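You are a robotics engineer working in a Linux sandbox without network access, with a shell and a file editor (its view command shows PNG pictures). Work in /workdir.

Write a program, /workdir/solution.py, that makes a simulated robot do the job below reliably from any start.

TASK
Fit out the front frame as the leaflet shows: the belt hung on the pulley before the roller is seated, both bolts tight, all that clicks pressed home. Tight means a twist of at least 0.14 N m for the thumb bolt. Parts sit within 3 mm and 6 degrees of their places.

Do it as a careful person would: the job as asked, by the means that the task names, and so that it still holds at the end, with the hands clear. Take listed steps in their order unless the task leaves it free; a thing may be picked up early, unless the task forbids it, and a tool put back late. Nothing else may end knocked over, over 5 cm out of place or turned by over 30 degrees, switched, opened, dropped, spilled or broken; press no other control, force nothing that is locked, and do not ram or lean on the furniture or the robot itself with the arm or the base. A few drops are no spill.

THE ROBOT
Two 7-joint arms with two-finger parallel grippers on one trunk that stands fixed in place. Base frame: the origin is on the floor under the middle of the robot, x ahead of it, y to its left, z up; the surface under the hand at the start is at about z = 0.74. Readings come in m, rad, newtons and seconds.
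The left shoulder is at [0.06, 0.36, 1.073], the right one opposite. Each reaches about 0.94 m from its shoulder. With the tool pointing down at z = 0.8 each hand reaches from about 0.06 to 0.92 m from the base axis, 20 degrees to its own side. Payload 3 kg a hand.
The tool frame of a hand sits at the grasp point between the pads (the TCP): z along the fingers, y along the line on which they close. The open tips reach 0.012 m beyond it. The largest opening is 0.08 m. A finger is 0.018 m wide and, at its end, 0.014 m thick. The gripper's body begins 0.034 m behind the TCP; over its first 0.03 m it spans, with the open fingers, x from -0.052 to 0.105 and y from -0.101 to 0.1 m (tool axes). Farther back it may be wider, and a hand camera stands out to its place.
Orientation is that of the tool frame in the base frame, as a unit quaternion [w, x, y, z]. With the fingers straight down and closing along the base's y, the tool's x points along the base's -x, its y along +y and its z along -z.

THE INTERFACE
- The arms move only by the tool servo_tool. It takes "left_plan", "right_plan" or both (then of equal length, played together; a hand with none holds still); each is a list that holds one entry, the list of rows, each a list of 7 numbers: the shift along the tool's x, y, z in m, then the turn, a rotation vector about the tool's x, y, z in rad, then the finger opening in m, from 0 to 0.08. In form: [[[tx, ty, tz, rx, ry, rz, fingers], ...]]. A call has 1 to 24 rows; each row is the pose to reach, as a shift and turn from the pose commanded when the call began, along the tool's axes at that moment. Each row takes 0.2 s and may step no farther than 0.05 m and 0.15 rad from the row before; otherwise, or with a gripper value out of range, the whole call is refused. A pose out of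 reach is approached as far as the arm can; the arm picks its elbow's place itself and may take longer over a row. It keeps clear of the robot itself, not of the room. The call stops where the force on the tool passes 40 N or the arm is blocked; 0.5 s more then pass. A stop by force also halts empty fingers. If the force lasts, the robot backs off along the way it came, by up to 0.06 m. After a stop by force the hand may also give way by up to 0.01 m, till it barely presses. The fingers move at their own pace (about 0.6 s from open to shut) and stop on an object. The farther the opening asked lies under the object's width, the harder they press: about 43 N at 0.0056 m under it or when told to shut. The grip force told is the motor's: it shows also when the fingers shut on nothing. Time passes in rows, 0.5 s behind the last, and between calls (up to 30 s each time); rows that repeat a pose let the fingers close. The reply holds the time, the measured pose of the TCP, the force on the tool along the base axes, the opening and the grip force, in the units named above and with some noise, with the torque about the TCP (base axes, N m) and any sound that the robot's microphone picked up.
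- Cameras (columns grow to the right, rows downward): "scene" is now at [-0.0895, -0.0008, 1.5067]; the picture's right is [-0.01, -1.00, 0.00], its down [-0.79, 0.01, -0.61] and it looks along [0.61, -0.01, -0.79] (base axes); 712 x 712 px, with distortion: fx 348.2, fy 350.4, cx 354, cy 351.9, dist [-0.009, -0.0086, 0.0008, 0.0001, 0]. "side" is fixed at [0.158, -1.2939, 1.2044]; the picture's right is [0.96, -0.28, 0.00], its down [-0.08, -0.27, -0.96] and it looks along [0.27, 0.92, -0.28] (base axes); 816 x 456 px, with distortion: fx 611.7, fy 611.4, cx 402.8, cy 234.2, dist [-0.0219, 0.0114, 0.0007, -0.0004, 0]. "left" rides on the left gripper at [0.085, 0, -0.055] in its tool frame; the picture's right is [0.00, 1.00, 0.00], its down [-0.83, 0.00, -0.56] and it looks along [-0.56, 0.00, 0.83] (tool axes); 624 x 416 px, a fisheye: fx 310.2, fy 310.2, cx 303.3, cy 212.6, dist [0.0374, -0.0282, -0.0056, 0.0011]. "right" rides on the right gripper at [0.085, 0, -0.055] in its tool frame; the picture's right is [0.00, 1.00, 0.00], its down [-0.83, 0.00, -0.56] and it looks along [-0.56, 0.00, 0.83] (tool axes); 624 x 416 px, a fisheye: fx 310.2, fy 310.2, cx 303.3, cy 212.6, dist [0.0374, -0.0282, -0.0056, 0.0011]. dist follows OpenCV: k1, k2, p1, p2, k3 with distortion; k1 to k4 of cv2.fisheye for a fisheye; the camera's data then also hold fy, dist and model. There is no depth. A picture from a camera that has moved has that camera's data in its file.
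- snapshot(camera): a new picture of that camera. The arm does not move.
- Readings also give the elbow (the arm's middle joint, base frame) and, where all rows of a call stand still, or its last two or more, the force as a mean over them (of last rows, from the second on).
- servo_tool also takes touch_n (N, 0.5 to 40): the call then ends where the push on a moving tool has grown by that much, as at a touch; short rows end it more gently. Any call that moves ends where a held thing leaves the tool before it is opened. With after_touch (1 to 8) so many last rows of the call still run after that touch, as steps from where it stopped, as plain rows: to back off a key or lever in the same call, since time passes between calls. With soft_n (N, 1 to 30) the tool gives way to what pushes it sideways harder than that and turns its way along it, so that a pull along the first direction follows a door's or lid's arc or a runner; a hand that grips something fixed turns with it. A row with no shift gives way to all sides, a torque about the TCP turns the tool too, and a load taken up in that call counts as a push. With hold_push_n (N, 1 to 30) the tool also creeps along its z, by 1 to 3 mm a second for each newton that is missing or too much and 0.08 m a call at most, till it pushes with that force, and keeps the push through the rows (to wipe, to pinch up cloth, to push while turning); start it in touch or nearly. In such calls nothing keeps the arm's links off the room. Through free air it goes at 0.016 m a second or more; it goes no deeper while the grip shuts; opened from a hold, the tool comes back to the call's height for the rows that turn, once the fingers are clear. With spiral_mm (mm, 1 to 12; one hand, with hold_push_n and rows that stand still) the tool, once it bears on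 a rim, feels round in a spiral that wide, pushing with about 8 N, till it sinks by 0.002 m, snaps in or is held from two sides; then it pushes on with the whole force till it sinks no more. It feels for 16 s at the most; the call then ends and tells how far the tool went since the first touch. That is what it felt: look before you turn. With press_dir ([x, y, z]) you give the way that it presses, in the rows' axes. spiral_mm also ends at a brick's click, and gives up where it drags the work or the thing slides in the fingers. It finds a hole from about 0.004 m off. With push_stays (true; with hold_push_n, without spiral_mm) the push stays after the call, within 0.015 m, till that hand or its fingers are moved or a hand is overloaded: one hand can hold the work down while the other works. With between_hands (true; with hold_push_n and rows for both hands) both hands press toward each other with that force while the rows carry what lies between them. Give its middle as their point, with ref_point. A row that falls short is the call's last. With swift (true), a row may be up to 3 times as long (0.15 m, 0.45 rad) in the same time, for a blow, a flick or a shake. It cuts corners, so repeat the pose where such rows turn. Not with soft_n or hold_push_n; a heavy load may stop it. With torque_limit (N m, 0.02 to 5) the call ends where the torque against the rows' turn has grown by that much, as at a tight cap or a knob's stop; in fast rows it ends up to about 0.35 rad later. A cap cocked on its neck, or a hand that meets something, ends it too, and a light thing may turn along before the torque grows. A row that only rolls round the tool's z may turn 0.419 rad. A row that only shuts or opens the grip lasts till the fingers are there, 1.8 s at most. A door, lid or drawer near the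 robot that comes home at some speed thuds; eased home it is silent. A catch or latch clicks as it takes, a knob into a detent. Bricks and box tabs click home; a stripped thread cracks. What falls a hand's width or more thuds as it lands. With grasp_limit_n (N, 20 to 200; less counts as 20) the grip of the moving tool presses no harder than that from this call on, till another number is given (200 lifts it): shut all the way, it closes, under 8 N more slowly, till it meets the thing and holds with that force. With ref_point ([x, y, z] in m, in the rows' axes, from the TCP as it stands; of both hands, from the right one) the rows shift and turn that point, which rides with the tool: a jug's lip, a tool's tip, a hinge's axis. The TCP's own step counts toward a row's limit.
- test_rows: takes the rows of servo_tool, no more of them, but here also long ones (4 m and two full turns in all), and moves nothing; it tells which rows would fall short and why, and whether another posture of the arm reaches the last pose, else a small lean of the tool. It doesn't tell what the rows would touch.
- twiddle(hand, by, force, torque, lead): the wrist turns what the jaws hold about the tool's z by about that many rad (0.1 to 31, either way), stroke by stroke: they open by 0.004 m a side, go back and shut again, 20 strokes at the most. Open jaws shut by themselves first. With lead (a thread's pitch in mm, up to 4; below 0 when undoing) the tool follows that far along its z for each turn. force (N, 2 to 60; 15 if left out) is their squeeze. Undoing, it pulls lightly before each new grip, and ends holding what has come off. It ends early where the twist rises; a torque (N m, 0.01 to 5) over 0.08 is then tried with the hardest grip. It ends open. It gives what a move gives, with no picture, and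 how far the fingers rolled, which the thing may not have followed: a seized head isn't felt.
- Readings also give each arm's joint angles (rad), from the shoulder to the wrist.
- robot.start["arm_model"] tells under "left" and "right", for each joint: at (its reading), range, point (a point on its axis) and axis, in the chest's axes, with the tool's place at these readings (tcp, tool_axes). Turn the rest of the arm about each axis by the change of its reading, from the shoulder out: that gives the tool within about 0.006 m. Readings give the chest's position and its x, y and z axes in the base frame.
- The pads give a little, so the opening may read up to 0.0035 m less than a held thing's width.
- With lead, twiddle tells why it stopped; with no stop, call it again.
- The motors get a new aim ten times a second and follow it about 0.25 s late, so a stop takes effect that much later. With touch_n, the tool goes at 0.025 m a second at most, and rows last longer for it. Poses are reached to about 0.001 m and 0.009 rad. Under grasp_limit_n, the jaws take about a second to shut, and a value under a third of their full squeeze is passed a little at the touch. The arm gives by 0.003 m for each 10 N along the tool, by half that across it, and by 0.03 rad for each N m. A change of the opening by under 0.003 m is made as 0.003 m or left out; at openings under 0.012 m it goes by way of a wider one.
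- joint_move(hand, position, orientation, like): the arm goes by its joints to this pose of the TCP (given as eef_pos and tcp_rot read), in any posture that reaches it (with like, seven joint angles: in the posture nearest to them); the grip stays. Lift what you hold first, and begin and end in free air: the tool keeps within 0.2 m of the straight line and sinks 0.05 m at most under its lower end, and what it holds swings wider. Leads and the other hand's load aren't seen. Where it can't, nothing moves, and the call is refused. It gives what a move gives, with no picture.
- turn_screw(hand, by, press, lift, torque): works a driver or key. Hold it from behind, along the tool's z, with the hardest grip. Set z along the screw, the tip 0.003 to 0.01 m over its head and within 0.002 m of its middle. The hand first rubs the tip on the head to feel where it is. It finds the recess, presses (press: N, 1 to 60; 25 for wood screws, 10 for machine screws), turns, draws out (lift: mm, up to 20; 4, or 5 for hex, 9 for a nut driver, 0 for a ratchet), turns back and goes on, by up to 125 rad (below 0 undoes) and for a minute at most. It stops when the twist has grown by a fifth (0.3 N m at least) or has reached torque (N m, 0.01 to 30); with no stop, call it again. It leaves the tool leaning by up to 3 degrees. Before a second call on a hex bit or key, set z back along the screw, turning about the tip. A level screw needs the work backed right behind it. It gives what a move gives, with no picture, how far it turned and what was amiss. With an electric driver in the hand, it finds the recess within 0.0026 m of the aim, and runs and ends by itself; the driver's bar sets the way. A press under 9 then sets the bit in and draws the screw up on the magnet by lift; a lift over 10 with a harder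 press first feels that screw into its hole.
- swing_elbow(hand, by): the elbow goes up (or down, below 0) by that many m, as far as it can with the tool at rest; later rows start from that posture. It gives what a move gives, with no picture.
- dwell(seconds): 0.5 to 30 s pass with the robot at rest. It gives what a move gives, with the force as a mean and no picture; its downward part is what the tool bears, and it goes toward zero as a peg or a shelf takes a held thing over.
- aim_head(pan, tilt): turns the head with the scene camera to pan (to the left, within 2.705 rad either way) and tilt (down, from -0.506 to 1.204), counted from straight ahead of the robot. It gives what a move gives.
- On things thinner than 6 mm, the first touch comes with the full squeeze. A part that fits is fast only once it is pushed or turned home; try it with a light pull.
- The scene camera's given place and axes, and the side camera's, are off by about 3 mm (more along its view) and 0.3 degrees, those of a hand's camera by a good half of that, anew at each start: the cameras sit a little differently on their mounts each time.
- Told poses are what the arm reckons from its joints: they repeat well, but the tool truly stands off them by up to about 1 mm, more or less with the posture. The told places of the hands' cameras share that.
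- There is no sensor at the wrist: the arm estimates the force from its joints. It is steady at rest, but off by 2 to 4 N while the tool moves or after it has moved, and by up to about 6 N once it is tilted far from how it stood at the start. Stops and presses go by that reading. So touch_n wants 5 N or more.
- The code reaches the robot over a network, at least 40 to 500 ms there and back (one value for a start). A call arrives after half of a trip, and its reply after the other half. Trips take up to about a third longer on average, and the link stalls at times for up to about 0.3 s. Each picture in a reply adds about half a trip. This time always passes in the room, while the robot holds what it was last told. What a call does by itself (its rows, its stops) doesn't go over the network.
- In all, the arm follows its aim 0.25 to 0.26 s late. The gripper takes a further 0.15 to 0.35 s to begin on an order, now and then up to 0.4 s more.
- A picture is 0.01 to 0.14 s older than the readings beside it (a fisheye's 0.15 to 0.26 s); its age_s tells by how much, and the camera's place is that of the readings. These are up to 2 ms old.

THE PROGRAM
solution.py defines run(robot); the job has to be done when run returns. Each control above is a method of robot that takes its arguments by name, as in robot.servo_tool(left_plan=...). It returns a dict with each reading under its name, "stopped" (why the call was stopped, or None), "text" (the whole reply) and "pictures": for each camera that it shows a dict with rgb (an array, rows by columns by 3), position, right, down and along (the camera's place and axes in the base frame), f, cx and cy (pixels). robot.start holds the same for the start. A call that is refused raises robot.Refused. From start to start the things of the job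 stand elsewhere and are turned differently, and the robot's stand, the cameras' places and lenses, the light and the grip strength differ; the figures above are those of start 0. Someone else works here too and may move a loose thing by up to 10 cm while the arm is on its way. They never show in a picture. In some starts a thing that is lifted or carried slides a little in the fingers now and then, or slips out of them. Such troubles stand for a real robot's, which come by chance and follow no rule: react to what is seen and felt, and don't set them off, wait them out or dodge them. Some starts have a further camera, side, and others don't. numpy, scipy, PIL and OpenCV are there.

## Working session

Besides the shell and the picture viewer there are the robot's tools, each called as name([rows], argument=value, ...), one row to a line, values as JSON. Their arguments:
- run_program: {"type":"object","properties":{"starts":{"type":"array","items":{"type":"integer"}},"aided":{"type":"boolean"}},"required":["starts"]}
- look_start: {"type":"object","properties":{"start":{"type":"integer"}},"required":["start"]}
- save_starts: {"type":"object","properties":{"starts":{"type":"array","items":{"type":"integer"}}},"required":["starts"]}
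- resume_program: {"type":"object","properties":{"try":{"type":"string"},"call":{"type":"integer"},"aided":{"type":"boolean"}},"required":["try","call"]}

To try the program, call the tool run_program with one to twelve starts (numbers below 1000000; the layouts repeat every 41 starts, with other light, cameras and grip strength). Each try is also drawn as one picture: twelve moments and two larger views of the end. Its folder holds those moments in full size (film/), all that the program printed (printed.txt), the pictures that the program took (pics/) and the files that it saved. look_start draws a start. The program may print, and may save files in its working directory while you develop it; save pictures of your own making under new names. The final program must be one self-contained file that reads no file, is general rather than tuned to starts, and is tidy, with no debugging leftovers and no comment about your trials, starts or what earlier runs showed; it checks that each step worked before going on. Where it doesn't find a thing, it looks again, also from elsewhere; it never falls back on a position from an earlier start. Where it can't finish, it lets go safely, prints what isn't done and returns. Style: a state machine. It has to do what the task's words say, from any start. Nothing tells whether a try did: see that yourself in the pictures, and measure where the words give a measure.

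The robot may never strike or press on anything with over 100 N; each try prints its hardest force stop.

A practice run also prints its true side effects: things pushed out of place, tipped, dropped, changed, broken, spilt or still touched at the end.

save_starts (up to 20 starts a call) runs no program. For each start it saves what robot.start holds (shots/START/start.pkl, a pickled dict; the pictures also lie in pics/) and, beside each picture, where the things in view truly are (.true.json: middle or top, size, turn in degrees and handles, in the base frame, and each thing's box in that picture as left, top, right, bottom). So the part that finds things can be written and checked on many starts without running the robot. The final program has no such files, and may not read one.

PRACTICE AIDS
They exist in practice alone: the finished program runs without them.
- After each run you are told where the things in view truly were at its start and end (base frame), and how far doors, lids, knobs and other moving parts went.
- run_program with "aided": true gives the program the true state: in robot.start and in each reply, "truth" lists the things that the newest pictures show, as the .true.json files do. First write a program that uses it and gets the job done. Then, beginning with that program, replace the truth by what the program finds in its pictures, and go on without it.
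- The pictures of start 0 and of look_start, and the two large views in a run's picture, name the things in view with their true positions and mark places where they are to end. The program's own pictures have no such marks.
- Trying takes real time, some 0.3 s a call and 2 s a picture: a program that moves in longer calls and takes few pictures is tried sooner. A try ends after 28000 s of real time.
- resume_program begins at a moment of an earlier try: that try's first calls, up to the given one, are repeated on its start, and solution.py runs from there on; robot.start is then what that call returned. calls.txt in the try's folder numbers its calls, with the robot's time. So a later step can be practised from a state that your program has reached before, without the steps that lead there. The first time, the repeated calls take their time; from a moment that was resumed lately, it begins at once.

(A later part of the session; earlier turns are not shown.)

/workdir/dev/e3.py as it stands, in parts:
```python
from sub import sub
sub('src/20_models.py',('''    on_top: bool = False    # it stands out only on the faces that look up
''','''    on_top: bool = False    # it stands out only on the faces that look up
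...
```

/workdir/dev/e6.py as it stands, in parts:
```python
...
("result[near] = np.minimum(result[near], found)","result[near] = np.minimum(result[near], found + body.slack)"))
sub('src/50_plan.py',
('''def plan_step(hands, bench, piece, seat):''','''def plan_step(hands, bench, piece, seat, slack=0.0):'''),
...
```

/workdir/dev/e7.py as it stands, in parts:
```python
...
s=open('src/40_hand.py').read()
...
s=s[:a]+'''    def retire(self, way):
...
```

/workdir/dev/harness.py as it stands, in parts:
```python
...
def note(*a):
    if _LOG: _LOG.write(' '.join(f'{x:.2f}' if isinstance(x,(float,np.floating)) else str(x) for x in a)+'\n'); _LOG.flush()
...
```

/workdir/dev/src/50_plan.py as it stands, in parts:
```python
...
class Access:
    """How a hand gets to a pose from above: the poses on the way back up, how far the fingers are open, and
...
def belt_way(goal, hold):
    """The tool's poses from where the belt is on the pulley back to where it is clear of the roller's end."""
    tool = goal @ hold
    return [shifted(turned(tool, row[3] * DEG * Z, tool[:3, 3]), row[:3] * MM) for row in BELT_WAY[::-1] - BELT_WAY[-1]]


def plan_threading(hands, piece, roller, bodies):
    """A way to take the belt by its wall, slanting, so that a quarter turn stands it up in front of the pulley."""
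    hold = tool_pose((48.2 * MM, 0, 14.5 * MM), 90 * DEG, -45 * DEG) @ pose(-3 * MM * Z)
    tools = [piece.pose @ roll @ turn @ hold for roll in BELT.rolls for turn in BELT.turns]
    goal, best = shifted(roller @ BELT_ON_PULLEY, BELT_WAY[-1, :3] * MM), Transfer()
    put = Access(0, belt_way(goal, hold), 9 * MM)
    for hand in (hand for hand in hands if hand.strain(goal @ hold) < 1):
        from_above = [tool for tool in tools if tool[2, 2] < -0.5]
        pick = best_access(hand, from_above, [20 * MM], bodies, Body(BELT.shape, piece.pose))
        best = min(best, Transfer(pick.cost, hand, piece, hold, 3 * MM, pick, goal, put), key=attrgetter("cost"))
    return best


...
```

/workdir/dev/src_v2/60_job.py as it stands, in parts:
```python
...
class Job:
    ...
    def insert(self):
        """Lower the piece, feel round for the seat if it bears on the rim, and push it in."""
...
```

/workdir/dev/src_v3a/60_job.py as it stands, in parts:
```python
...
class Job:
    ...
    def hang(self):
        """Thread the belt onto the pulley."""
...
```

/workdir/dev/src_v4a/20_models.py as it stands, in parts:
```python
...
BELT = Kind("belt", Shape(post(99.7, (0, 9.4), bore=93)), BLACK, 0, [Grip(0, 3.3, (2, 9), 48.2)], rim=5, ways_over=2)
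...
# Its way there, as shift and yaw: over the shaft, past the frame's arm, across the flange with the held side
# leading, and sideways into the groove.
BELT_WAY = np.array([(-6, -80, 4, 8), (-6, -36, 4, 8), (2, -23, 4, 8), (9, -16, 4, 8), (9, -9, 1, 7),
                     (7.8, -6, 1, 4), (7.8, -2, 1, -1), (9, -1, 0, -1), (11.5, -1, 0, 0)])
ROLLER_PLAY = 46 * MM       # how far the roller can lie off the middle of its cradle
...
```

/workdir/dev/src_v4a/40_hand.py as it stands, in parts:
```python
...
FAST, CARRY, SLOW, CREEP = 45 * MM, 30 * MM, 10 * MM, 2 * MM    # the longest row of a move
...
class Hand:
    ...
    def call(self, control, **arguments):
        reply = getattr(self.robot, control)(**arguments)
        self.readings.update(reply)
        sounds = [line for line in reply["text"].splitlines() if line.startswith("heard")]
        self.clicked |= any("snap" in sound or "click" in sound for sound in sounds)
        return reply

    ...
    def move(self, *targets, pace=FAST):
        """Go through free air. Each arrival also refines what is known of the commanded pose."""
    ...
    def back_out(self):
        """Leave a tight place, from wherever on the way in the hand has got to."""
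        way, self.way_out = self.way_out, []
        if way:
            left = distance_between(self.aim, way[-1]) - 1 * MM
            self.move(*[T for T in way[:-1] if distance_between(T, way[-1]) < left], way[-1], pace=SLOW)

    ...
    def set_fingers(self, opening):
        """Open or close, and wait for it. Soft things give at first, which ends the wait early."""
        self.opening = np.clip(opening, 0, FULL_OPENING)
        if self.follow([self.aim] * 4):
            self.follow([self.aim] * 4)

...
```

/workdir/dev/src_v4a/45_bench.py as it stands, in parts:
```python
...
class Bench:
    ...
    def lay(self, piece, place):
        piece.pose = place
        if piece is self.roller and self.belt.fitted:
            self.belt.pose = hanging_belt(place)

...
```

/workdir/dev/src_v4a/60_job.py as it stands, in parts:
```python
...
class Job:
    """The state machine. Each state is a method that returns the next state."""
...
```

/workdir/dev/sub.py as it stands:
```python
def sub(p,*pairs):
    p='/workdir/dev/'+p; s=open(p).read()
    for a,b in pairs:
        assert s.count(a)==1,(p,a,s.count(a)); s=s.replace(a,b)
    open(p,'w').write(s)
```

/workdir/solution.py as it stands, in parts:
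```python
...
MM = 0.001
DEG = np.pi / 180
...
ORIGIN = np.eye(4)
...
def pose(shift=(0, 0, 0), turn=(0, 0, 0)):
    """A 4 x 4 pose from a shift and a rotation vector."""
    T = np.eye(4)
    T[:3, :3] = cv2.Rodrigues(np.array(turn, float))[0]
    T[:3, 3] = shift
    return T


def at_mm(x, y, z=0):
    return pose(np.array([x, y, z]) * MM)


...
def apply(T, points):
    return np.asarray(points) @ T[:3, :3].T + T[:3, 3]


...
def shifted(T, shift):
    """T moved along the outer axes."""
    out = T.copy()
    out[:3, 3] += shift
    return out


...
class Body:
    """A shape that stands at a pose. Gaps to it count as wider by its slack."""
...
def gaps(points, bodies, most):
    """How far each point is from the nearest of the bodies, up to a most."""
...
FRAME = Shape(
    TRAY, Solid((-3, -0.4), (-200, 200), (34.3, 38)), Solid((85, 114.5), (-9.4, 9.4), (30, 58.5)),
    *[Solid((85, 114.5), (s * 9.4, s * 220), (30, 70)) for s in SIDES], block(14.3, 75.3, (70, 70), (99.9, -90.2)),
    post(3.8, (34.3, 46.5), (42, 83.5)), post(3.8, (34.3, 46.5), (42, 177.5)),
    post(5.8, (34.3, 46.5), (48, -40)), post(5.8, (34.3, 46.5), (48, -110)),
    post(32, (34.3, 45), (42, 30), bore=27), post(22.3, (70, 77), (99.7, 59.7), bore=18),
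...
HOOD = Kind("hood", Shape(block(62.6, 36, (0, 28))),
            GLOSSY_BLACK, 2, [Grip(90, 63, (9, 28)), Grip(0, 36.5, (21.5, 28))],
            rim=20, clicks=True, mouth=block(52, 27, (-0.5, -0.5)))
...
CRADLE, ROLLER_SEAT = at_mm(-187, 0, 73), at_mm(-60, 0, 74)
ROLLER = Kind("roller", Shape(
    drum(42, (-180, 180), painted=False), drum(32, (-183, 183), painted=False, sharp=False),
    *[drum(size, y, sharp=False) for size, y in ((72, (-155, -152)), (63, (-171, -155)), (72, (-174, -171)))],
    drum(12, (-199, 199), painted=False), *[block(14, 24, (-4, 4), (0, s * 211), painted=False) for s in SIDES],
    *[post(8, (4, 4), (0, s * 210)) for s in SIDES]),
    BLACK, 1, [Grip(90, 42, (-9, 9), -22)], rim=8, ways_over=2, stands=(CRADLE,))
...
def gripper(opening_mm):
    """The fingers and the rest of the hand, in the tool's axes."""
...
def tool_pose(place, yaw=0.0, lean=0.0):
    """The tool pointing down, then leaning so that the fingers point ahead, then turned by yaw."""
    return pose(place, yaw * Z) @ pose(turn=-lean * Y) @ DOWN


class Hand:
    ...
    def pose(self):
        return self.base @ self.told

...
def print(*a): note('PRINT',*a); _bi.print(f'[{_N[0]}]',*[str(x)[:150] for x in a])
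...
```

```bash
cd /workdir/dev && cat harness.py; cat src/45_bench.py | head -150; grep -n "^==" ../runs/040_start44/log.txt | head -40; wc -l ../runs/040_start44/calls.txt
```

```text
# ---- development harness (never part of the final file)
import time as _time, pickle as _pickle, base64 as _b64, zlib as _zlib, traceback as _tb, builtins as _bi
_LOG=None; _N=[0]; _JOB=[None]; RESUME=globals().get('RESUME'); SKIP=globals().get('SKIP',()); STOP=globals().get('STOP')
def p6(T): return np.round(np.r_[T[:3,3]/MM,rotvec(T)/DEG],1).tolist()
def note(*a):
    if _LOG: _LOG.write(' '.join(f'{x:.2f}' if isinstance(x,(float,np.floating)) else str(x) for x in a)+'\n'); _LOG.flush()
def print(*a): note('PRINT',*a); _bi.print(f'[{_N[0]}]',*[str(x)[:150] for x in a])
_KNOWN=('clock','left_','right_','chest','head pan','left joints','right joints','stops so far','truth')
class _Robot:
    def __init__(s,r): s.r=r; s.start=r.start; s.Refused=r.Refused
    def __getattr__(s,n):
        def f(**k):
            try: r=getattr(s.r,n)(**k)
            except s.r.Refused as e: note('   REFUSED',n,e); raise
            _N[0]+=1; job=_JOB[0]
            side='left' if 'left_plan' in k else 'right' if 'right_plan' in k else k.get('hand',k.get('camera'))
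            h=[h for h in job.hands if h.name==side]; line=f'   #{_N[0]} {n} {side} '+' '.join(f'{a}={len(v[0]) if "plan" in a else v}' for a,v in k.items() if a not in('camera','hand','press_dir','position','like','orientation')).replace(f'{side}_plan=','rows=')
            if h and side+'_eef_pos' in r and n!='test_rows':
                line+=f' t={r["clock"]:.0f} p={np.round(apply(h[0].base,r[side+"_eef_pos"])/MM,1).tolist()} F={np.round(r[side+"_wrist_force"]).astype(int).tolist()} w={r[side+"_width"]/MM:.1f} g={r[side+"_finger_force"]:.0f}'
            extra=[l for l in r['text'].split('\n') if l and not l.startswith(_KNOWN)] if n!='snapshot' else []
            extra=' | '.join(extra).replace('the force on the tool changed by as much as was asked','TOUCH').replace("; the commanded pose now lies on the row's line, as far along as the tool got",'')
            note(line,extra[:400])
            if n=='snapshot' and r.get('truth') and job.steps and _CUR[0] not in('SEARCH','ORIENT'):
                for t in r['truth']:
                    if t['name'].split()[-1] in (job.kind.name.split()[-1],)+(('belt','roller') if job.kind in (BELT,ROLLER) else ()):
                        note('      TRUE',t['name'],np.round((np.array(t['centre'])-_ORG[0])/MM,1).tolist(),'yaw',t['yaw'],'tilt',t['tilt'],t['foot_top_z'])
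            return r
        return f
_ORG=[np.array([.5,-.015,.74])]
_CONST={id(v):k for k,v in list(globals().items()) if isinstance(v,(Kind,Shape,Paint))}
_CLS={c.__name__:c for c in list(globals().values()) if isinstance(c,type) and c.__module__==Job.__module__ and not issubclass(c,Enum)}
def _dump(o,memo):
    if id(o) in _CONST: return ('const',_CONST[id(o)])
    if isinstance(o,_Robot): return ('robot',)
    if isinstance(o,State): return ('state',o.name)
    if o is _JOB[0].readings: return ('readings',)
    if type(o).__name__ in _CLS:
        if id(o) in memo: return ('ref',id(o))
        memo.add(id(o)); d=dict(vars(o))
        if isinstance(o,View): d={k:v for k,v in d.items() if k not in('rgb','shades','painted','grain')}
        return ('obj',id(o),type(o).__name__,{k:_dump(v,memo) for k,v in d.items()})
    if isinstance(o,(list,tuple)): return ('seq',isinstance(o,tuple),[_dump(v,memo) for v in o])
    return ('raw',o)
def _load(d,memo,robot,rd):
    t=d[0]
    if t=='const': return globals()[d[1]]
    if t=='robot': return robot
    if t=='state': return State[d[1]]
    if t=='readings': return rd
    if t=='ref': return memo[d[1]]
    if t=='seq': return (tuple if d[1] else list)(_load(v,memo,robot,rd) for v in d[2])
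    if t=='obj':
        o=memo[d[1]]=Job(robot) if d[2]=='Job' else Bench() if d[2]=='Bench' else object.__new__(_CLS[d[2]])
        for k,v in d[3].items():
            if k not in('boxes','top','foot'): o.__dict__[k]=_load(v,memo,robot,rd)
        if d[2]=='Body': o.__dict__.setdefault('slack',0)
        if d[2]=='Hand': o.__dict__.setdefault('cramped',False)
        if d[2]=='Bench': o.belt,o.roller=([p for p in o.pieces if p.kind is k][0] for k in (BELT,ROLLER))
        if d[2]=='Job':
            o.belt,o.roller=o.bench.belt,o.bench.roller; ks=[k for k,_ in o.steps]
            if ROLLER in ks and ks[ks.index(ROLLER)+1] is not BELT: o.steps.insert(ks.index(ROLLER)+1,(BELT,None))
        return o
    return d[1]
_STATES={}; _LOOKS={}; _look0=Bench.look
def _look(self,hand,held=()):
    v=_look0(self,hand,held); job=_JOB[0]
    _LOOKS[_N[0]]=_zlib.compress(_pickle.dumps((v.pose,hand.name,{k:x for k,x in job.readings.items() if k not in('pictures','text')},_dump(job,set()),_CUR[0],_ORG[0])))
    d=p6(v.dbg[1])
    if max(map(abs,d[:3]))>2 or v.frame_score<.5: note('  registered',d,'score',v.frame_score,'points',v.dbg[3])
    return v
Bench.look=_look; _CUR=[None]
class _Stop(BaseException): pass
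class _Skip(BaseException): pass
def _save(): _pickle.dump(_LOOKS,open('looks.pkl','wb')); _pickle.dump(_STATES,open('states.pkl','wb'))
def mark(job,state):
    if _N[0]>globals().get('CAP',1100): raise _Stop
    if state is State.CHOOSE: _save()
    if state is State.FINISH and len(job.steps)>1 and job.hands and globals().get('GO_ON'): raise _Skip
    if state is State.CHOOSE:
        while job.steps and job.steps[0][0].name.split()[-1] in SKIP: job.steps=job.steps[1:]
        if not job.steps or job.steps[0][0].name.split()[-1]==STOP: raise _Stop
    tf=job.transfer; _CUR[0]=state.name
    note(f'== {state.name} {job.kind.name if job.steps else ""} after #{_N[0]} try {job.attempts} cpu {_time.process_time():.0f} wall {_time.time()-_T0[0]:.0f}',
         *(('|',tf.hand.name,'cost',float(tf.cost),'piece',p6(tf.piece.pose),'hold',p6(tf.hold@DOWN),'open',tf.pick.opening/MM,'way',len(tf.pick.way),'aside' if tf.aside else '') if state is State.APPROACH else ()))
    _STATES.setdefault(_N[0],_zlib.compress(_pickle.dumps((state.name,_dump(job,set()),_ORG[0]))))
_T0=[0]
def run(robot):
    global _LOG
    _LOG=open('log.txt','w'); _T0[0]=_time.time(); robot=_Robot(robot); state=State.ORIENT
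    if RESUME:
        n,blob=min(RESUME,key=lambda e:abs(e[0]-robot.start['clock']))[1:]
        name,d,_ORG[0]=_pickle.loads(_zlib.decompress(_b64.b64decode(blob))); _N[0]=n; state=State[name]
        job=_load(d,{},robot,dict(robot.start))
    else:
        job=Job(robot)
        for t in robot.start.get('truth') or ():
            if 'roller' in t['name']: _ORG[0]=np.array([t['centre'][0]+.187,t['centre'][1],.74])
    _JOB[0]=job
    if 'MOST_LOOKS' in globals(): Hunt.MOST_LOOKS=MOST_LOOKS
    try:
        if 'experiment' in globals(): experiment(job,state)
        else:
            while True:
                try: job.run(state); break
                except _Skip:
                    print('SKIPPED',job.kind.name); h=job.hand
                    if job.holding: h.set_fingers(h.width+8*MM); job.holding=False
                    job.hunt=None
                    for p in job.bench.missing:
                        if p.kind is job.kind: p.fitted=True
                    job.steps,job.attempts,state=job.steps[1:],0,State.CHOOSE
    except _Stop: print('stopped as set')
    except Exception: note(_tb.format_exc()); _bi.print(_tb.format_exc()[-700:])
    _save(); _bi.print('calls',_N[0],'clock',job.readings['clock'],'wall',round(_time.time()-_T0[0]),'cpu',round(_time.process_time()))


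# ------------------------------------------------------------------ what is known of the bench

@dataclass(eq=False)
class Piece:
    """One part. It has no pose while it is in a hand or not found."""
    kind: Kind
    pose: np.ndarray = None
    fitted: bool = False
    last: np.ndarray = None     # where it was last known
    fell: bool = False
    sought: bool = False


class Bench:
    """The things on the table, and ways for a hand among them."""

    def __init__(self):
        self.fixtures = [Body(shape, ORIGIN) for shape in (FRAME, STANDS, NEXT_JOB, TABLE)]
        self.belt, self.roller = Piece(BELT), Piece(ROLLER)
        self.pieces = [Piece(kind) for kind, _ in STEPS if kind not in (BELT, ROLLER)] + [self.belt, self.roller]

    @property
    def found(self):
        return self.fixtures[-1].shape is LEAFLET_STAND

    def bodies(self, *but):
        return self.fixtures + [Body(p.kind.shape, p.pose) for p in self.pieces if p.pose is not None and p not in but]

    def look(self, hand, held=()):
        bodies = [*self.bodies(), *held]
        view = hand.look(bodies[1:])
        table = FLOOR[::2, ::2].reshape(-1, 3) * (1, 1, 0) + 2 * MM * Z
        view.balance(table[view.shows(table, bodies)])
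        return view

    @property
    def missing(self):
        return [piece for piece in self.pieces if piece.pose is None and not piece.fitted]

    @property
    def loose(self):
        return [piece for piece in self.pieces if piece.pose is not None and not piece.fitted]

    def lose(self, piece):
        piece.last, piece.pose, piece.fell, piece.sought = piece.pose, None, False, False
        if piece is self.roller and self.belt.pose is not None and round_roller(self.belt.pose, piece.last):
            self.lose(self.belt)

    def lay(self, piece, place):
        piece.pose = place
        if piece is self.roller and self.belt.fitted:
            self.belt.pose = hanging_belt(place)

    def discover(self, views, least):
        """Give the missing pieces that should be upright the best matches that the views hold for them."""
        def standing():
            return [piece for piece in self.missing
                    if not piece.fell and (piece.last is None or tilt_of(piece.last) < 20 * DEG)]

        for piece in standing():
            for stand in (stand for stand in piece.kind.stands if fits(piece.kind, stand, self.bodies())):
                match = locate(piece.kind, stand, views, self.bodies(), 3 * MM)
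                note("  stand", piece.kind.name, p6(match.pose), match.score, match.share)  #DBG
                if piece.pose is None and match.score > least - 0.35 and match.share > 0.25:
                    piece.pose = match.pose
        while standing():
            wanted, matches = Counter(piece.kind for piece in standing()), []
            for kind, count in wanted.items():
                for match in candidates(kind, views, self.bodies()):
                    matches.append((match, kind))
                    count -= match.score > CLEAR_MATCH
                    if not count:
                        break
            for match, kind in sorted(matches, key=lambda found: -found[0].score):
                piece = next((piece for piece in standing() if piece.kind is kind), None)
                note("  match", kind.name, p6(match.pose), match.score, match.share, piece is not None) if match.score > 0.6 else 0  #DBG
                if piece and match.score > least and match.share > 0.25 and fits(kind, match.pose, self.bodies()):
                    piece.pose = match.pose
            if len(standing()) == wanted.total():
                break

    def follow_up(self, views, point):
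        """Match again the loose pieces near a point, since what has fallen there may have pushed them."""
        for piece in self.loose:
            if not piece.kind.stands and level_distance(piece.pose, pose(point)) < 50 * MM + piece.kind.shape.radius:
                match = locate(piece.kind, piece.pose, views, self.bodies(piece), 5 * MM)
                if match.score > FAIR_MATCH and match.share > 0.5 and tilt_of(piece.pose) < 20 * DEG:
                    piece.pose = match.pose

    def review(self, view, but=None):
        """Forget the places of loose pieces that are no longer there."""
        for piece in self.loose:
            if piece is not but and np.linalg.norm(piece.pose[:3, 3] - view.eye) < SIGHT_RANGE:
                sights = sights_of(Body(piece.kind.shape, piece.pose), [view], self.bodies(piece), piece.kind.colour)
                steps = ticks(3 * MM, 1 * MM)
                match = judged(sights, best_shift(sights, piece.pose, grid(steps, steps, 0))[0])
                note("  review", piece.kind.name, p6(piece.pose), match.score, match.share) if match.share > 0.6 and match.score < 0.9 else 0  #DBG
                if match.share > 0.6 and match.score < NO_MATCH:
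                    self.lose(piece)


class Hunt:
    """One search for the missing pieces: the views so far, and how much each spot is still worth a look."""

    MOST_LOOKS = 14

    def __init__(self, bench):
        self.bench, self.views, self.followed = bench, [], []
        self.spots = FLOOR[1::3, 1::3].reshape(-1, 3) + 12 * MM * Z
        self.worth = np.full(len(self.spots), 0.01)
        for piece in bench.missing:
            piece.sought = True
            self.worth += self.odds(piece, self.spots)
        self.worth /= self.worth.sum()

    @staticmethod
    def odds(piece, spots):
        if piece.last is None:
            return np.where(spots[..., 0] < 0.24, 1, 0.2) * (spots[..., 2] < 20 * MM)
        off = spots - apply(piece.last, piece.kind.shape.painted.centre)
        return np.exp(-(np.linalg.norm(off[..., :2], axis=-1) / 0.12) ** 2)

    @property
    def over(self):
        return not self.bench.missing or len(self.views) == self.MOST_LOOKS

    def take(self, view):
        self.views.append(view)
        self.bench.review(view)
        near = np.linalg.norm(self.spots - view.eye, axis=1) < SIGHT_RANGE
        self.worth[near & view.shows(self.spots, self.bench.bodies())] *= 0.15
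        note("  search", len(self.views), self.worth.sum(), [p.kind.name for p in self.bench.missing][:5])  #DBG
        if self.worth.sum() < 0.2:
            self.bench.discover(self.views, FAIR_MATCH if len(self.views) > 4 else CLEAR_MATCH)

    def next_lead(self):
        """A missing piece and the place most worth a close look for it, if any. A cue that has misled counts less."""
        leads = []
        for piece in self.bench.missing:
            if self.worth.sum() < 0.3 and (piece.last is not None or len(self.views) > self.MOST_LOOKS / 2):
                followed = [(cue, point) for kind, cue, point in self.followed if kind is piece.kind]
                for clarity, cue, point in likely_points(piece.kind, self.views, self.bench.bodies()):
                    clarity *= 0.5 + 0.5 * self.odds(piece, point)
                    fresh = all(np.linalg.norm(point - old) > 20 * MM for _, old in followed)
                    if fresh and clarity > 0.8 / (1 + len(self.views)):
                        leads.append((clarity * 0.85 ** sum(old is cue for old, _ in followed), piece, cue, point))
        note("  leads", [(round(float(s), 2), (p / MM).round().tolist()) for s, *_, p in sorted(leads, key=itemgetter(0))[::-1][:3]])  #DBG
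        if not leads:
1:== ORIENT power module after #0 try 0 cpu 1 wall 0
7:== SEARCH power module after #3 try 0 cpu 3 wall 11
14:== SEARCH power module after #6 try 0 cpu 4 wall 18
22:== SEARCH power module after #10 try 0 cpu 6 wall 27
29:== SEARCH power module after #14 try 0 cpu 7 wall 35
36:== SEARCH power module after #17 try 0 cpu 8 wall 42
45:== SEARCH power module after #22 try 0 cpu 9 wall 52
76:== SEARCH power module after #26 try 0 cpu 18 wall 68
77:== CHOOSE belt after #26 try 0 cpu 18 wall 68
81:== APPROACH belt after #28 try 1 cpu 19 wall 73 | right cost 0.87 piece [-166.6, -373.0, -0.0, -0.0, 0.1, -0.0] hold [48.2, 2.1, 16.6, -35.2, 35.2, 84.9] open 20.00 way 2 
87:== GRASP belt after #30 try 1 cpu 19 wall 76
90:== CARRY belt after #32 try 1 cpu 19 wall 81
98:== THREAD belt after #36 try 1 cpu 20 wall 92
101:== RELEASE belt after #38 try 1 cpu 20 wall 106
122:== INSPECT belt after #46 try 1 cpu 20 wall 119
128:== EXAMINE belt after #48 try 1 cpu 20 wall 122
148:== SEARCH belt after #60 try 1 cpu 30 wall 151
149:== CHOOSE belt after #60 try 1 cpu 30 wall 151
151:== ADVANCE belt after #60 try 2 cpu 30 wall 151
60 ../runs/040_start44/calls.txt
```

```bash
cd /workdir/dev && cp -r src src_v4b && python build.py >/dev/null && cat > t60.py <<'E'
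import sys; sys.path.insert(0,'/workdir')
from solution import *
hold = tool_pose((48.2 * MM, 0, 14.5 * MM), 90 * DEG, -45 * DEG) @ pose(-3 * MM * Z)
fr=[Body(FRAME,ORIGIN),Body(HOOD.shape,at_mm(40,-241,50))]; ro=[Body(ROLLER.shape,CRADLE)]
for roll in (-8,-6,-4,-2,0):
  for dz in (0,-3,-5,-7,-9):
    g=shifted(CRADLE@pose(-163*MM*Y,roll*DEG*Y)@pose(turn=90*DEG*X)@at_mm(0,0,-4.7),np.array([7.3,-1,dz])*MM); t=g@hold
    f,r=gripper(7)
    print(roll,dz,(t[:3,3]/MM).round(1),'fingers/frame %.1f roller %.1f | body/frame %.1f roller %.1f'%tuple(gaps(apply(t,s.skin),b,0.03).min()/MM for s in (f,r) for b in (fr,ro)))
E
OMP_NUM_THREADS=1 python t60.py; grep -n "def room" -A12 src/45_bench.py; ls ../runs/040_start38/pics | tail -12; ls ../runs/040_start38/film
```

```text
[0] -8 0 [-132.3 -175.9   81.8] fingers/frame 16.1 roller -0.6 | body/frame 16.2 roller 5.4
[0] -8 -3 [-132.3 -175.9   78.8] fingers/frame 13.7 roller -0.6 | body/frame 13.2 roller 2.6
[0] -8 -5 [-132.3 -175.9   76.8] fingers/frame 12.3 roller -0.6 | body/frame 11.2 roller 1.1
[0] -8 -7 [-132.3 -175.9   74.8] fingers/frame 11.0 roller -0.6 | body/frame 9.3 roller -0.9
[0] -8 -9 [-132.3 -175.9   72.8] fingers/frame 9.5 roller -0.6 | body/frame 7.4 roller -2.9
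[0] -6 0 [-132.  -175.9   80.1] fingers/frame 13.9 roller -0.6 | body/frame 13.5 roller 5.9
[0] -6 -3 [-132.  -175.9   77.1] fingers/frame 11.8 roller -0.6 | body/frame 10.6 roller 3.0
[0] -6 -5 [-132.  -175.9   75.1] fingers/frame 10.4 roller -0.6 | body/frame 8.6 roller 1.4
[0] -6 -7 [-132.  -175.9   73.1] fingers/frame 9.1 roller -0.6 | body/frame 6.7 roller -0.6
[0] -6 -9 [-132.  -175.9   71.1] fingers/frame 7.6 roller -0.6 | body/frame 4.8 roller -2.6
[0] -4 0 [-131.8 -175.9   78.5] fingers/frame 12.0 roller -0.6 | body/frame 10.9 roller 6.3
[0] -4 -3 [-131.8 -175.9   75.5] fingers/frame 9.9 roller -0.6 | body/frame 7.9 roller 3.4
[0] -4 -5 [-131.8 -175.9   73.5] fingers/frame 8.6 roller -0.6 | body/frame 6.0 roller 1.5
[0] -4 -7 [-131.8 -175.9   71.5] fingers/frame 7.1 roller -0.6 | body/frame 4.1 roller -0.3
[0] -4 -9 [-131.8 -175.9   69.5] fingers/frame 5.8 roller -0.6 | body/frame 2.4 roller -2.3
[0] -2 0 [-131.6 -175.9   76.8] fingers/frame 10.1 roller -0.6 | body/frame 8.2 roller 6.8
[0] -2 -3 [-131.6 -175.9   73.8] fingers/frame 8.0 roller -0.6 | body/frame 5.3 roller 3.8
[0] -2 -5 [-131.6 -175.9   71.8] fingers/frame 6.6 roller -0.6 | body/frame 3.5 roller 1.9
[0] -2 -7 [-131.6 -175.9   69.8] fingers/frame 5.2 roller -0.6 | body/frame 2.0 roller 0.0
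[0] -2 -9 [-131.6 -175.9   67.8] fingers/frame 3.8 roller -0.6 | body/frame 1.2 roller -2.0
[0] 0 0 [-131.5 -175.9   75.1] fingers/frame 8.2 roller -0.5 | body/frame 5.6 roller 7.3
[0] 0 -3 [-131.5 -175.9   72.1] fingers/frame 6.1 roller -0.6 | body/frame 2.8 roller 4.3
[0] 0 -5 [-131.5 -175.9   70.1] fingers/frame 4.6 roller -0.6 | body/frame 1.3 roller 2.3
[0] 0 -7 [-131.5 -175.9   68.1] fingers/frame 3.4 roller -0.6 | body/frame -0.7 roller 0.3
[0] 0 -9 [-131.5 -175.9   66.1] fingers/frame 1.8 roller -0.6 | body/frame -1.5 roller -1.7
157:def room(poses, opening, bodies, load=()):
158-    """The least gap that the hand and what it holds keep from the bodies at these poses. That of the hand's
159-    body counts a third."""
160-    fingers, rest = gripper(round(opening / MM))
161-    near = gaps(apply_each(poses, np.vstack([fingers.skin, *load])), bodies, 12 * MM)
162-    return min(near.min(), gaps(apply_each(poses, rest.skin), bodies, 36 * MM).min() / 3)
163-
164-
165-def arm_room(hand, tool, bodies):
166-    """The least gap that the wrist and the forearm keep from the bodies."""
167-    return gaps(hand.limbs(tool), bodies, 100 * MM).min() - 58 * MM
168-
169-
097_right.json
097_right.png
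100_right.json
100_right.png
107_left.json
107_left.png
111_left.json
111_left.png
115_left.json
115_left.png
119_left.json
119_left.png
00_0s.png
01_10s.png
02_28s.png
03_45s.png
04_69s.png
05_84s.png
06_104s.png
07_118s.png
08_150s.png
09_171s.png
10_213s.png
11_227s.png
```

```bash
cd /workdir/dev && cat > ed.py <<'E'
from sub import sub
sub('src/20_models.py',("(7.8, -6, 1, 4), (7.8, -2, 1, -1), (9, -1, 0, -1), (11.5, -1, 0, 0)])","(7.8, -6, 1, 4), (7.8, -2, 1, -1), (8.5, -1, 0, -1), (7.8, -1, -4, 0)])"),
("# leading, and sideways into the groove.","# leading, and into the groove, as near as the hand allows to where it will hang."))
sub('src/50_plan.py',("put = Access(0, belt_way(goal, hold), 9 * MM)","put = Access(0, belt_way(goal, hold), 7 * MM)"))
E
python ed.py; cat > exp10.py <<'E'
def _release(self):
    hand,piece,transfer=self.hand,self.piece,self.transfer
    if piece.kind is BELT and not transfer.aside:
        note('STAGE threaded'); hand.call('snapshot',camera=hand.name)
        hand.set_fingers(transfer.put.opening + max(hand.width - transfer.width, 0))
        note('STAGE open'); hand.call('snapshot',camera=hand.name)
        for T in hand.way_out[:-1]:
            hand.move(T,pace=SLOW); note('STAGE back'); hand.call('snapshot',camera=hand.name)
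        self.holding=False; self.bench.lay(piece,self.seat); hand.back_out(); hand.call('dwell',seconds=3); note('STAGE end'); hand.call('snapshot',camera=hand.name)
        raise _Stop
    return _rel0(self)
_rel0=Job.release; Job.release=_release
E
python build.py skip=module,capacitor,pad,sensor,breaker,grommet,switch,wheel,hood stop=roller CAP=140 exp10.py
```

```text
2654 lines
```

run_program(starts=[27,38,44,68,45,46,47,48], aided=true)

```text
start 27: the program ran to its end; ended at 151 s after 63 calls; force stops 0; side effects: none; picture: runs/041_start27/film.png
truly, at the start (base frame, m): drive roller middle [0.463, 0.035, 0.813], turned -90.0 degrees; ribbed belt middle [0.471, -0.342, 0.744], turned -95.0 degrees; frame wheel middle [0.59, 0.44, 0.769], turned -90.0 degrees; motor pad middle [0.82, 0.38, 0.749], turned -56.0 degrees; frame wheel middle [0.59, -0.37, 0.769], turned -90.0 degrees; motor pad middle [0.769, -0.36, 0.749], turned -127.0 degrees; finned power module middle [0.459, 0.409, 0.755], turned -76.0 degrees; capacitor middle [0.534, 0.458, 0.758], turned -94.0 degrees; cord grommet middle [0.445, 0.259, 0.751], turned -17.0 degrees; wheel hood middle [0.593, 0.359, 0.754], turned -81.0 degrees; deck cushion middle [0.658, 0.307, 0.747], turned -82.0 degrees; corner bumper middle [0.734, 0.362, 0.75], turned -67.0 degrees; thumb bolt middle [0.675, 0.44, 0.763], turned -90.0 degrees; wheel hood middle [0.594, -0.304, 0.754], turned -81.0 degrees; deck cushion middle [0.607, -0.247, 0.747], turned -84.0 degrees; corner bumper middle [0.79, -0.29, 0.75], turned -61.0 degrees
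truly, at the end (base frame, m): drive roller middle [0.463, 0.035, 0.813], turned -90.0 degrees; ribbed belt middle [0.464, -0.129, 0.8], turned -179.0 degrees; frame wheel middle [0.59, 0.44, 0.769], turned -90.0 degrees; motor pad middle [0.82, 0.38, 0.749], turned -56.0 degrees; frame wheel middle [0.59, -0.37, 0.769], turned -90.0 degrees; motor pad middle [0.769, -0.36, 0.749], turned -127.0 degrees; finned power module middle [0.459, 0.409, 0.755], turned -76.0 degrees; capacitor middle [0.534, 0.458, 0.758], turned -94.0 degrees; cord grommet middle [0.445, 0.259, 0.751], turned -17.0 degrees; wheel hood middle [0.593, 0.359, 0.754], turned -81.0 degrees; deck cushion middle [0.658, 0.307, 0.747], turned -82.0 degrees; corner bumper middle [0.734, 0.362, 0.75], turned -67.0 degrees; thumb bolt middle [0.675, 0.44, 0.763], turned -90.0 degrees; wheel hood middle [0.594, -0.304, 0.754], turned -81.0 degrees; deck cushion middle [0.607, -0.247, 0.747], turned -84.0 degrees; corner bumper middle [0.79, -0.29, 0.75], turned -61.0 degrees
[28] belt, grasp: the hand met something on its way down
[63] stopped as set
calls 63 clock 150.3 wall 185 cpu 26

start 38: the program ran to its end; ended at 111 s after 45 calls; force stops 0; side effects: none; picture: runs/041_start38/film.png
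truly, at the start (base frame, m): drive roller middle [0.313, -0.015, 0.813], turned -90.0 degrees; ribbed belt middle [0.33, -0.409, 0.744], turned -67.0 degrees; frame wheel middle [0.44, 0.39, 0.769], turned -90.0 degrees; motor pad middle [0.658, 0.359, 0.749], turned -62.0 degrees; frame wheel middle [0.44, -0.42, 0.769], turned -90.0 degrees; motor pad middle [0.643, -0.391, 0.749], turned -113.0 degrees; finned power module middle [0.31, 0.35, 0.755], turned -86.0 degrees; capacitor middle [0.376, 0.411, 0.758], turned -59.0 degrees; cord grommet middle [0.371, 0.299, 0.751], turned 0.0 degrees; wheel hood middle [0.47, 0.295, 0.754], turned -103.0 degrees; deck cushion middle [0.55, 0.259, 0.747], turned -84.0 degrees; corner bumper middle [0.62, 0.254, 0.75], turned -105.0 degrees; thumb bolt middle [0.525, 0.39, 0.763], turned -90.0 degrees; wheel hood middle [0.454, -0.301, 0.754], turned -90.0 degrees; deck cushion middle [0.574, -0.299, 0.747], turned -78.0 degrees; corner bumper middle [0.644, -0.294, 0.75], turned -75.0 degrees
truly, at the end (base frame, m): drive roller middle [0.313, -0.015, 0.813], turned -90.0 degrees; ribbed belt middle [0.313, -0.18, 0.8], turned 1.0 degrees; frame wheel middle [0.44, 0.39, 0.769], turned -90.0 degrees; motor pad middle [0.658, 0.359, 0.749], turned -62.0 degrees; frame wheel middle [0.44, -0.42, 0.769], turned -90.0 degrees; motor pad middle [0.643, -0.391, 0.749], turned -113.0 degrees; finned power module middle [0.31, 0.35, 0.755], turned -86.0 degrees; capacitor middle [0.376, 0.411, 0.758], turned -59.0 degrees; cord grommet middle [0.371, 0.299, 0.751], turned 0.0 degrees; wheel hood middle [0.47, 0.295, 0.754], turned -103.0 degrees; deck cushion middle [0.55, 0.259, 0.747], turned -84.0 degrees; corner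 bumper middle [0.62, 0.254, 0.75], turned -105.0 degrees; thumb bolt middle [0.525, 0.39, 0.763], turned -90.0 degrees; wheel hood middle [0.454, -0.301, 0.754], turned -90.0 degrees; deck cushion middle [0.574, -0.299, 0.747], turned -78.0 degrees; corner bumper middle [0.644, -0.294, 0.75], turned -75.0 degrees
[45] stopped as set
calls 45 clock 111.1 wall 143 cpu 17

start 44: the program ran to its end; ended at 149 s after 56 calls; force stops 0; side effects: none; picture: runs/041_start44/film.png
truly, at the start (base frame, m): drive roller middle [0.313, -0.015, 0.813], turned -90.0 degrees; ribbed belt middle [0.333, -0.388, 0.744], turned -86.0 degrees; frame wheel middle [0.44, 0.39, 0.769], turned -90.0 degrees; motor pad middle [0.657, 0.367, 0.749], turned -99.0 degrees; frame wheel middle [0.44, -0.42, 0.769], turned -90.0 degrees; motor pad middle [0.579, -0.469, 0.749], turned -69.0 degrees; finned power module middle [0.297, 0.37, 0.755], turned -76.0 degrees; capacitor middle [0.386, 0.349, 0.758], turned -83.0 degrees; cord grommet middle [0.347, 0.268, 0.751], turned 11.0 degrees; wheel hood middle [0.45, 0.314, 0.754], turned -96.0 degrees; deck cushion middle [0.488, 0.247, 0.747], turned -103.0 degrees; corner bumper middle [0.704, 0.274, 0.75], turned -95.0 degrees; thumb bolt middle [0.525, 0.39, 0.763], turned -90.0 degrees; wheel hood middle [0.471, -0.327, 0.754], turned -109.0 degrees; deck cushion middle [0.557, -0.341, 0.747], turned -69.0 degrees; corner bumper middle [0.617, -0.326, 0.75], turned -57.0 degrees
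truly, at the end (base frame, m): drive roller middle [0.313, -0.015, 0.813], turned -90.0 degrees; ribbed belt middle [0.313, -0.178, 0.8], turned 0.0 degrees; frame wheel middle [0.44, 0.39, 0.769], turned -90.0 degrees; motor pad middle [0.657, 0.367, 0.749], turned -99.0 degrees; frame wheel middle [0.44, -0.42, 0.769], turned -90.0 degrees; motor pad middle [0.579, -0.469, 0.749], turned -69.0 degrees; finned power module middle [0.297, 0.37, 0.755], turned -76.0 degrees; capacitor middle [0.386, 0.349, 0.758], turned -83.0 degrees; cord grommet middle [0.347, 0.268, 0.751], turned 11.0 degrees; wheel hood middle [0.45, 0.314, 0.754], turned -96.0 degrees; deck cushion middle [0.488, 0.247, 0.747], turned -103.0 degrees; corner bumper middle [0.704, 0.274, 0.75], turned -95.0 degrees; thumb bolt middle [0.525, 0.39, 0.763], turned -90.0 degrees; wheel hood middle [0.471, -0.327, 0.754], turned -109.0 degrees; corner bumper middle [0.617, -0.326, 0.75], turned -57.0 degrees; thumb bolt middle [0.525, -0.42, 0.763], turned -90.0 degrees
[56] stopped as set
calls 56 clock 148.2 wall 185 cpu 26

start 68: the program ran to its end; ended at 106 s after 46 calls; force stops 0; side effects: none; picture: runs/041_start68/film.png
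truly, at the start (base frame, m): drive roller middle [0.463, 0.035, 0.813], turned -90.0 degrees; ribbed belt middle [0.471, -0.342, 0.744], turned -95.0 degrees; frame wheel middle [0.59, 0.44, 0.769], turned -90.0 degrees; motor pad middle [0.82, 0.38, 0.749], turned -56.0 degrees; frame wheel middle [0.59, -0.37, 0.769], turned -90.0 degrees; motor pad middle [0.769, -0.36, 0.749], turned -127.0 degrees; finned power module middle [0.459, 0.409, 0.755], turned -76.0 degrees; capacitor middle [0.534, 0.458, 0.758], turned -94.0 degrees; cord grommet middle [0.445, 0.259, 0.751], turned -17.0 degrees; wheel hood middle [0.593, 0.359, 0.754], turned -81.0 degrees; deck cushion middle [0.658, 0.307, 0.747], turned -82.0 degrees; corner bumper middle [0.734, 0.362, 0.75], turned -67.0 degrees; thumb bolt middle [0.675, 0.44, 0.763], turned -90.0 degrees; wheel hood middle [0.594, -0.304, 0.754], turned -81.0 degrees; deck cushion middle [0.607, -0.247, 0.747], turned -84.0 degrees; corner bumper middle [0.79, -0.29, 0.75], turned -61.0 degrees
truly, at the end (base frame, m): drive roller middle [0.463, 0.035, 0.813], turned -90.0 degrees; ribbed belt middle [0.463, -0.129, 0.8], turned 0.0 degrees; frame wheel middle [0.59, 0.44, 0.769], turned -90.0 degrees; motor pad middle [0.82, 0.38, 0.749], turned -56.0 degrees; frame wheel middle [0.59, -0.37, 0.769], turned -90.0 degrees; motor pad middle [0.769, -0.36, 0.749], turned -127.0 degrees; finned power module middle [0.459, 0.409, 0.755], turned -76.0 degrees; capacitor middle [0.534, 0.458, 0.758], turned -94.0 degrees; cord grommet middle [0.445, 0.259, 0.751], turned -17.0 degrees; wheel hood middle [0.593, 0.359, 0.754], turned -81.0 degrees; deck cushion middle [0.658, 0.307, 0.747], turned -82.0 degrees; corner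 bumper middle [0.734, 0.362, 0.75], turned -67.0 degrees; thumb bolt middle [0.675, 0.44, 0.763], turned -90.0 degrees; wheel hood middle [0.594, -0.304, 0.754], turned -81.0 degrees; deck cushion middle [0.607, -0.247, 0.747], turned -84.0 degrees; corner bumper middle [0.79, -0.29, 0.75], turned -61.0 degrees
[46] stopped as set
calls 46 clock 106.2 wall 142 cpu 20

start 45: the program ran to its end; ended at 294 s after 102 calls; force stops 0; side effects: none; picture: runs/041_start45/film.png
truly, at the start (base frame, m): drive roller middle [0.313, -0.015, 0.813], turned -90.0 degrees; ribbed belt middle [0.305, -0.385, 0.744], turned -86.0 degrees; frame wheel middle [0.44, 0.39, 0.769], turned -90.0 degrees; motor pad middle [0.576, 0.354, 0.749], turned -126.0 degrees; frame wheel middle [0.44, -0.42, 0.769], turned -90.0 degrees; motor pad middle [0.584, -0.398, 0.749], turned -83.0 degrees; finned power module middle [0.307, 0.357, 0.755], turned -95.0 degrees; capacitor middle [0.372, 0.39, 0.758], turned -100.0 degrees; cord grommet middle [0.386, 0.292, 0.751], turned -15.0 degrees; wheel hood middle [0.45, 0.322, 0.754], turned -90.0 degrees; deck cushion middle [0.484, 0.25, 0.747], turned -54.0 degrees; corner bumper middle [0.607, 0.289, 0.75], turned -69.0 degrees; thumb bolt middle [0.525, 0.39, 0.763], turned -90.0 degrees; wheel hood middle [0.453, -0.344, 0.754], turned -109.0 degrees; deck cushion middle [0.515, -0.284, 0.747], turned -53.0 degrees; corner bumper middle [0.671, -0.356, 0.75], turned -109.0 degrees
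truly, at the end (base frame, m): drive roller middle [0.313, -0.015, 0.813], turned -90.0 degrees; ribbed belt middle [0.313, -0.183, 0.799], turned 177.0 degrees; frame wheel middle [0.44, 0.39, 0.769], turned -90.0 degrees; motor pad middle [0.576, 0.354, 0.749], turned -126.0 degrees; frame wheel middle [0.44, -0.42, 0.769], turned -90.0 degrees; motor pad middle [0.584, -0.398, 0.749], turned -83.0 degrees; finned power module middle [0.307, 0.357, 0.755], turned -95.0 degrees; capacitor middle [0.372, 0.39, 0.758], turned -100.0 degrees; cord grommet middle [0.386, 0.292, 0.751], turned -15.0 degrees; wheel hood middle [0.45, 0.322, 0.754], turned -90.0 degrees; deck cushion middle [0.484, 0.25, 0.747], turned -54.0 degrees; corner bumper middle [0.607, 0.289, 0.75], turned -69.0 degrees; thumb bolt middle [0.525, 0.39, 0.763], turned -90.0 degrees; wheel hood middle [0.453, -0.344, 0.754], turned -109.0 degrees; deck cushion middle [0.515, -0.284, 0.747], turned -53.0 degrees; corner bumper middle [0.671, -0.356, 0.75], turned -109.0 degrees
[31] belt, carry: it has slid too far in the fingers
[102] stopped as set
calls 102 clock 293.2 wall 325 cpu 39

start 46: the program ran to its end; ended at 359 s after 135 calls; force stops 0; side effects: none; picture: runs/041_start46/film.png
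truly, at the start (base frame, m): drive roller middle [0.313, -0.015, 0.813], turned -90.0 degrees; ribbed belt middle [0.312, -0.397, 0.744], turned -101.0 degrees; frame wheel middle [0.44, 0.39, 0.769], turned -90.0 degrees; motor pad middle [0.615, 0.257, 0.749], turned -86.0 degrees; frame wheel middle [0.44, -0.42, 0.769], turned -90.0 degrees; motor pad middle [0.604, -0.363, 0.749], turned -55.0 degrees; finned power module middle [0.31, 0.361, 0.755], turned -92.0 degrees; capacitor middle [0.371, 0.375, 0.758], turned -106.0 degrees; cord grommet middle [0.355, 0.215, 0.751], turned -34.0 degrees; wheel hood middle [0.457, 0.303, 0.754], turned -133.0 degrees; deck cushion middle [0.56, 0.266, 0.747], turned -101.0 degrees; corner bumper middle [0.704, 0.224, 0.75], turned -75.0 degrees; thumb bolt middle [0.525, 0.39, 0.763], turned -90.0 degrees; wheel hood middle [0.454, -0.32, 0.754], turned -103.0 degrees; deck cushion middle [0.616, -0.295, 0.747], turned -107.0 degrees; corner bumper middle [0.727, -0.303, 0.75], turned -114.0 degrees
truly, at the end (base frame, m): drive roller middle [0.313, -0.015, 0.813], turned -90.0 degrees; ribbed belt middle [0.313, -0.173, 0.802], turned -178.0 degrees; frame wheel middle [0.44, 0.39, 0.769], turned -90.0 degrees; motor pad middle [0.615, 0.257, 0.749], turned -86.0 degrees; frame wheel middle [0.44, -0.42, 0.769], turned -90.0 degrees; motor pad middle [0.604, -0.363, 0.749], turned -55.0 degrees; finned power module middle [0.31, 0.361, 0.755], turned -92.0 degrees; capacitor middle [0.371, 0.375, 0.758], turned -106.0 degrees; cord grommet middle [0.355, 0.215, 0.751], turned -34.0 degrees; wheel hood middle [0.457, 0.303, 0.754], turned -133.0 degrees; deck cushion middle [0.56, 0.266, 0.747], turned -101.0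 degrees; corner bumper middle [0.704, 0.224, 0.75], turned -75.0 degrees; thumb bolt middle [0.525, 0.39, 0.763], turned -90.0 degrees; wheel hood middle [0.454, -0.32, 0.754], turned -103.0 degrees; deck cushion middle [0.616, -0.295, 0.747], turned -107.0 degrees; corner bumper middle [0.727, -0.303, 0.75], turned -114.0 degrees
[35] belt, thread: it caught on its way
[36] belt, carry: the arm did not arrive
[91] belt, carry: it has slid too far in the fingers
[92] belt, carry: stopped in row 22 (right hand): the held thing left the tool; the commanded pose is now the measured one
[135] stopped as set
calls 135 clock 359.0 wall 396 cpu 52

start 47: the program ran to its end; ended at 138 s after 46 calls; force stops 0; side effects: none; picture: runs/041_start47/film.png
truly, at the start (base frame, m): drive roller middle [0.313, -0.015, 0.813], turned -90.0 degrees; ribbed belt middle [0.34, -0.4, 0.744], turned -80.0 degrees; frame wheel middle [0.44, 0.39, 0.769], turned -90.0 degrees; motor pad middle [0.673, 0.37, 0.749], turned -86.0 degrees; frame wheel middle [0.44, -0.42, 0.769], turned -90.0 degrees; motor pad middle [0.618, -0.406, 0.749], turned -85.0 degrees; finned power module middle [0.289, 0.355, 0.755], turned -93.0 degrees; capacitor middle [0.363, 0.4, 0.758], turned -94.0 degrees; cord grommet middle [0.396, 0.285, 0.751], turned -23.0 degrees; wheel hood middle [0.472, 0.29, 0.754], turned -92.0 degrees; deck cushion middle [0.558, 0.283, 0.747], turned -102.0 degrees; corner bumper middle [0.714, 0.301, 0.75], turned -80.0 degrees; thumb bolt middle [0.525, 0.39, 0.763], turned -90.0 degrees; wheel hood middle [0.469, -0.305, 0.754], turned -101.0 degrees; deck cushion middle [0.655, -0.332, 0.747], turned -77.0 degrees; corner bumper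 middle [0.606, -0.281, 0.75], turned -67.0 degrees
truly, at the end (base frame, m): drive roller middle [0.313, -0.015, 0.813], turned -90.0 degrees; ribbed belt middle [0.313, -0.173, 0.802], turned 5.0 degrees; frame wheel middle [0.44, 0.39, 0.769], turned -90.0 degrees; motor pad middle [0.673, 0.37, 0.749], turned -86.0 degrees; frame wheel middle [0.44, -0.42, 0.769], turned -90.0 degrees; motor pad middle [0.618, -0.406, 0.749], turned -85.0 degrees; finned power module middle [0.289, 0.355, 0.755], turned -93.0 degrees; capacitor middle [0.363, 0.4, 0.758], turned -94.0 degrees; cord grommet middle [0.396, 0.285, 0.751], turned -23.0 degrees; wheel hood middle [0.472, 0.29, 0.754], turned -92.0 degrees; deck cushion middle [0.558, 0.283, 0.747], turned -102.0 degrees; corner bumper middle [0.714, 0.301, 0.75], turned -80.0 degrees; thumb bolt middle [0.525, 0.39, 0.763], turned -90.0 degrees; wheel hood middle [0.469, -0.305, 0.754], turned -101.0 degrees; deck cushion middle [0.655, -0.332, 0.747], turned -77.0 degrees; corner bumper middle [0.606, -0.281, 0.75], turned -67.0 degrees
[46] stopped as set
calls 46 clock 137.3 wall 188 cpu 39

start 48: the program ran to its end; ended at 130 s after 49 calls; force stops 0; side effects: none; picture: runs/041_start48/film.png
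truly, at the start (base frame, m): drive roller middle [0.313, -0.015, 0.813], turned -90.0 degrees; ribbed belt middle [0.324, -0.406, 0.744], turned -90.0 degrees; frame wheel middle [0.44, 0.39, 0.769], turned -90.0 degrees; motor pad middle [0.598, 0.353, 0.749], turned -112.0 degrees; frame wheel middle [0.44, -0.42, 0.769], turned -90.0 degrees; motor pad middle [0.64, -0.357, 0.749], turned -78.0 degrees; finned power module middle [0.313, 0.348, 0.755], turned -81.0 degrees; capacitor middle [0.378, 0.415, 0.758], turned -86.0 degrees; cord grommet middle [0.334, 0.198, 0.751], turned -11.0 degrees; wheel hood middle [0.455, 0.266, 0.754], turned -94.0 degrees; deck cushion middle [0.593, 0.255, 0.747], turned -69.0 degrees; corner bumper middle [0.679, 0.279, 0.75], turned -67.0 degrees; thumb bolt middle [0.525, 0.39, 0.763], turned -90.0 degrees; wheel hood middle [0.449, -0.359, 0.754], turned -100.0 degrees; deck cushion middle [0.533, -0.325, 0.747], turned -111.0 degrees; corner bumper middle [0.467, -0.293, 0.75], turned -119.0 degrees
truly, at the end (base frame, m): drive roller middle [0.313, -0.015, 0.813], turned -90.0 degrees; ribbed belt middle [0.313, -0.178, 0.8], turned 2.0 degrees; frame wheel middle [0.44, 0.39, 0.769], turned -90.0 degrees; motor pad middle [0.598, 0.353, 0.749], turned -112.0 degrees; frame wheel middle [0.44, -0.42, 0.769], turned -90.0 degrees; motor pad middle [0.64, -0.357, 0.749], turned -78.0 degrees; finned power module middle [0.313, 0.348, 0.755], turned -81.0 degrees; capacitor middle [0.378, 0.415, 0.758], turned -86.0 degrees; cord grommet middle [0.334, 0.198, 0.751], turned -11.0 degrees; wheel hood middle [0.455, 0.266, 0.754], turned -94.0 degrees; deck cushion middle [0.593, 0.255, 0.747], turned -69.0 degrees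; corner bumper middle [0.679, 0.279, 0.75], turned -67.0 degrees; thumb bolt middle [0.525, 0.39, 0.763], turned -90.0 degrees; wheel hood middle [0.449, -0.359, 0.754], turned -100.0 degrees; corner bumper middle [0.467, -0.293, 0.75], turned -119.0 degrees; thumb bolt middle [0.525, -0.42, 0.763], turned -90.0 degrees
[49] stopped as set
calls 49 clock 129.3 wall 166 cpu 22
```

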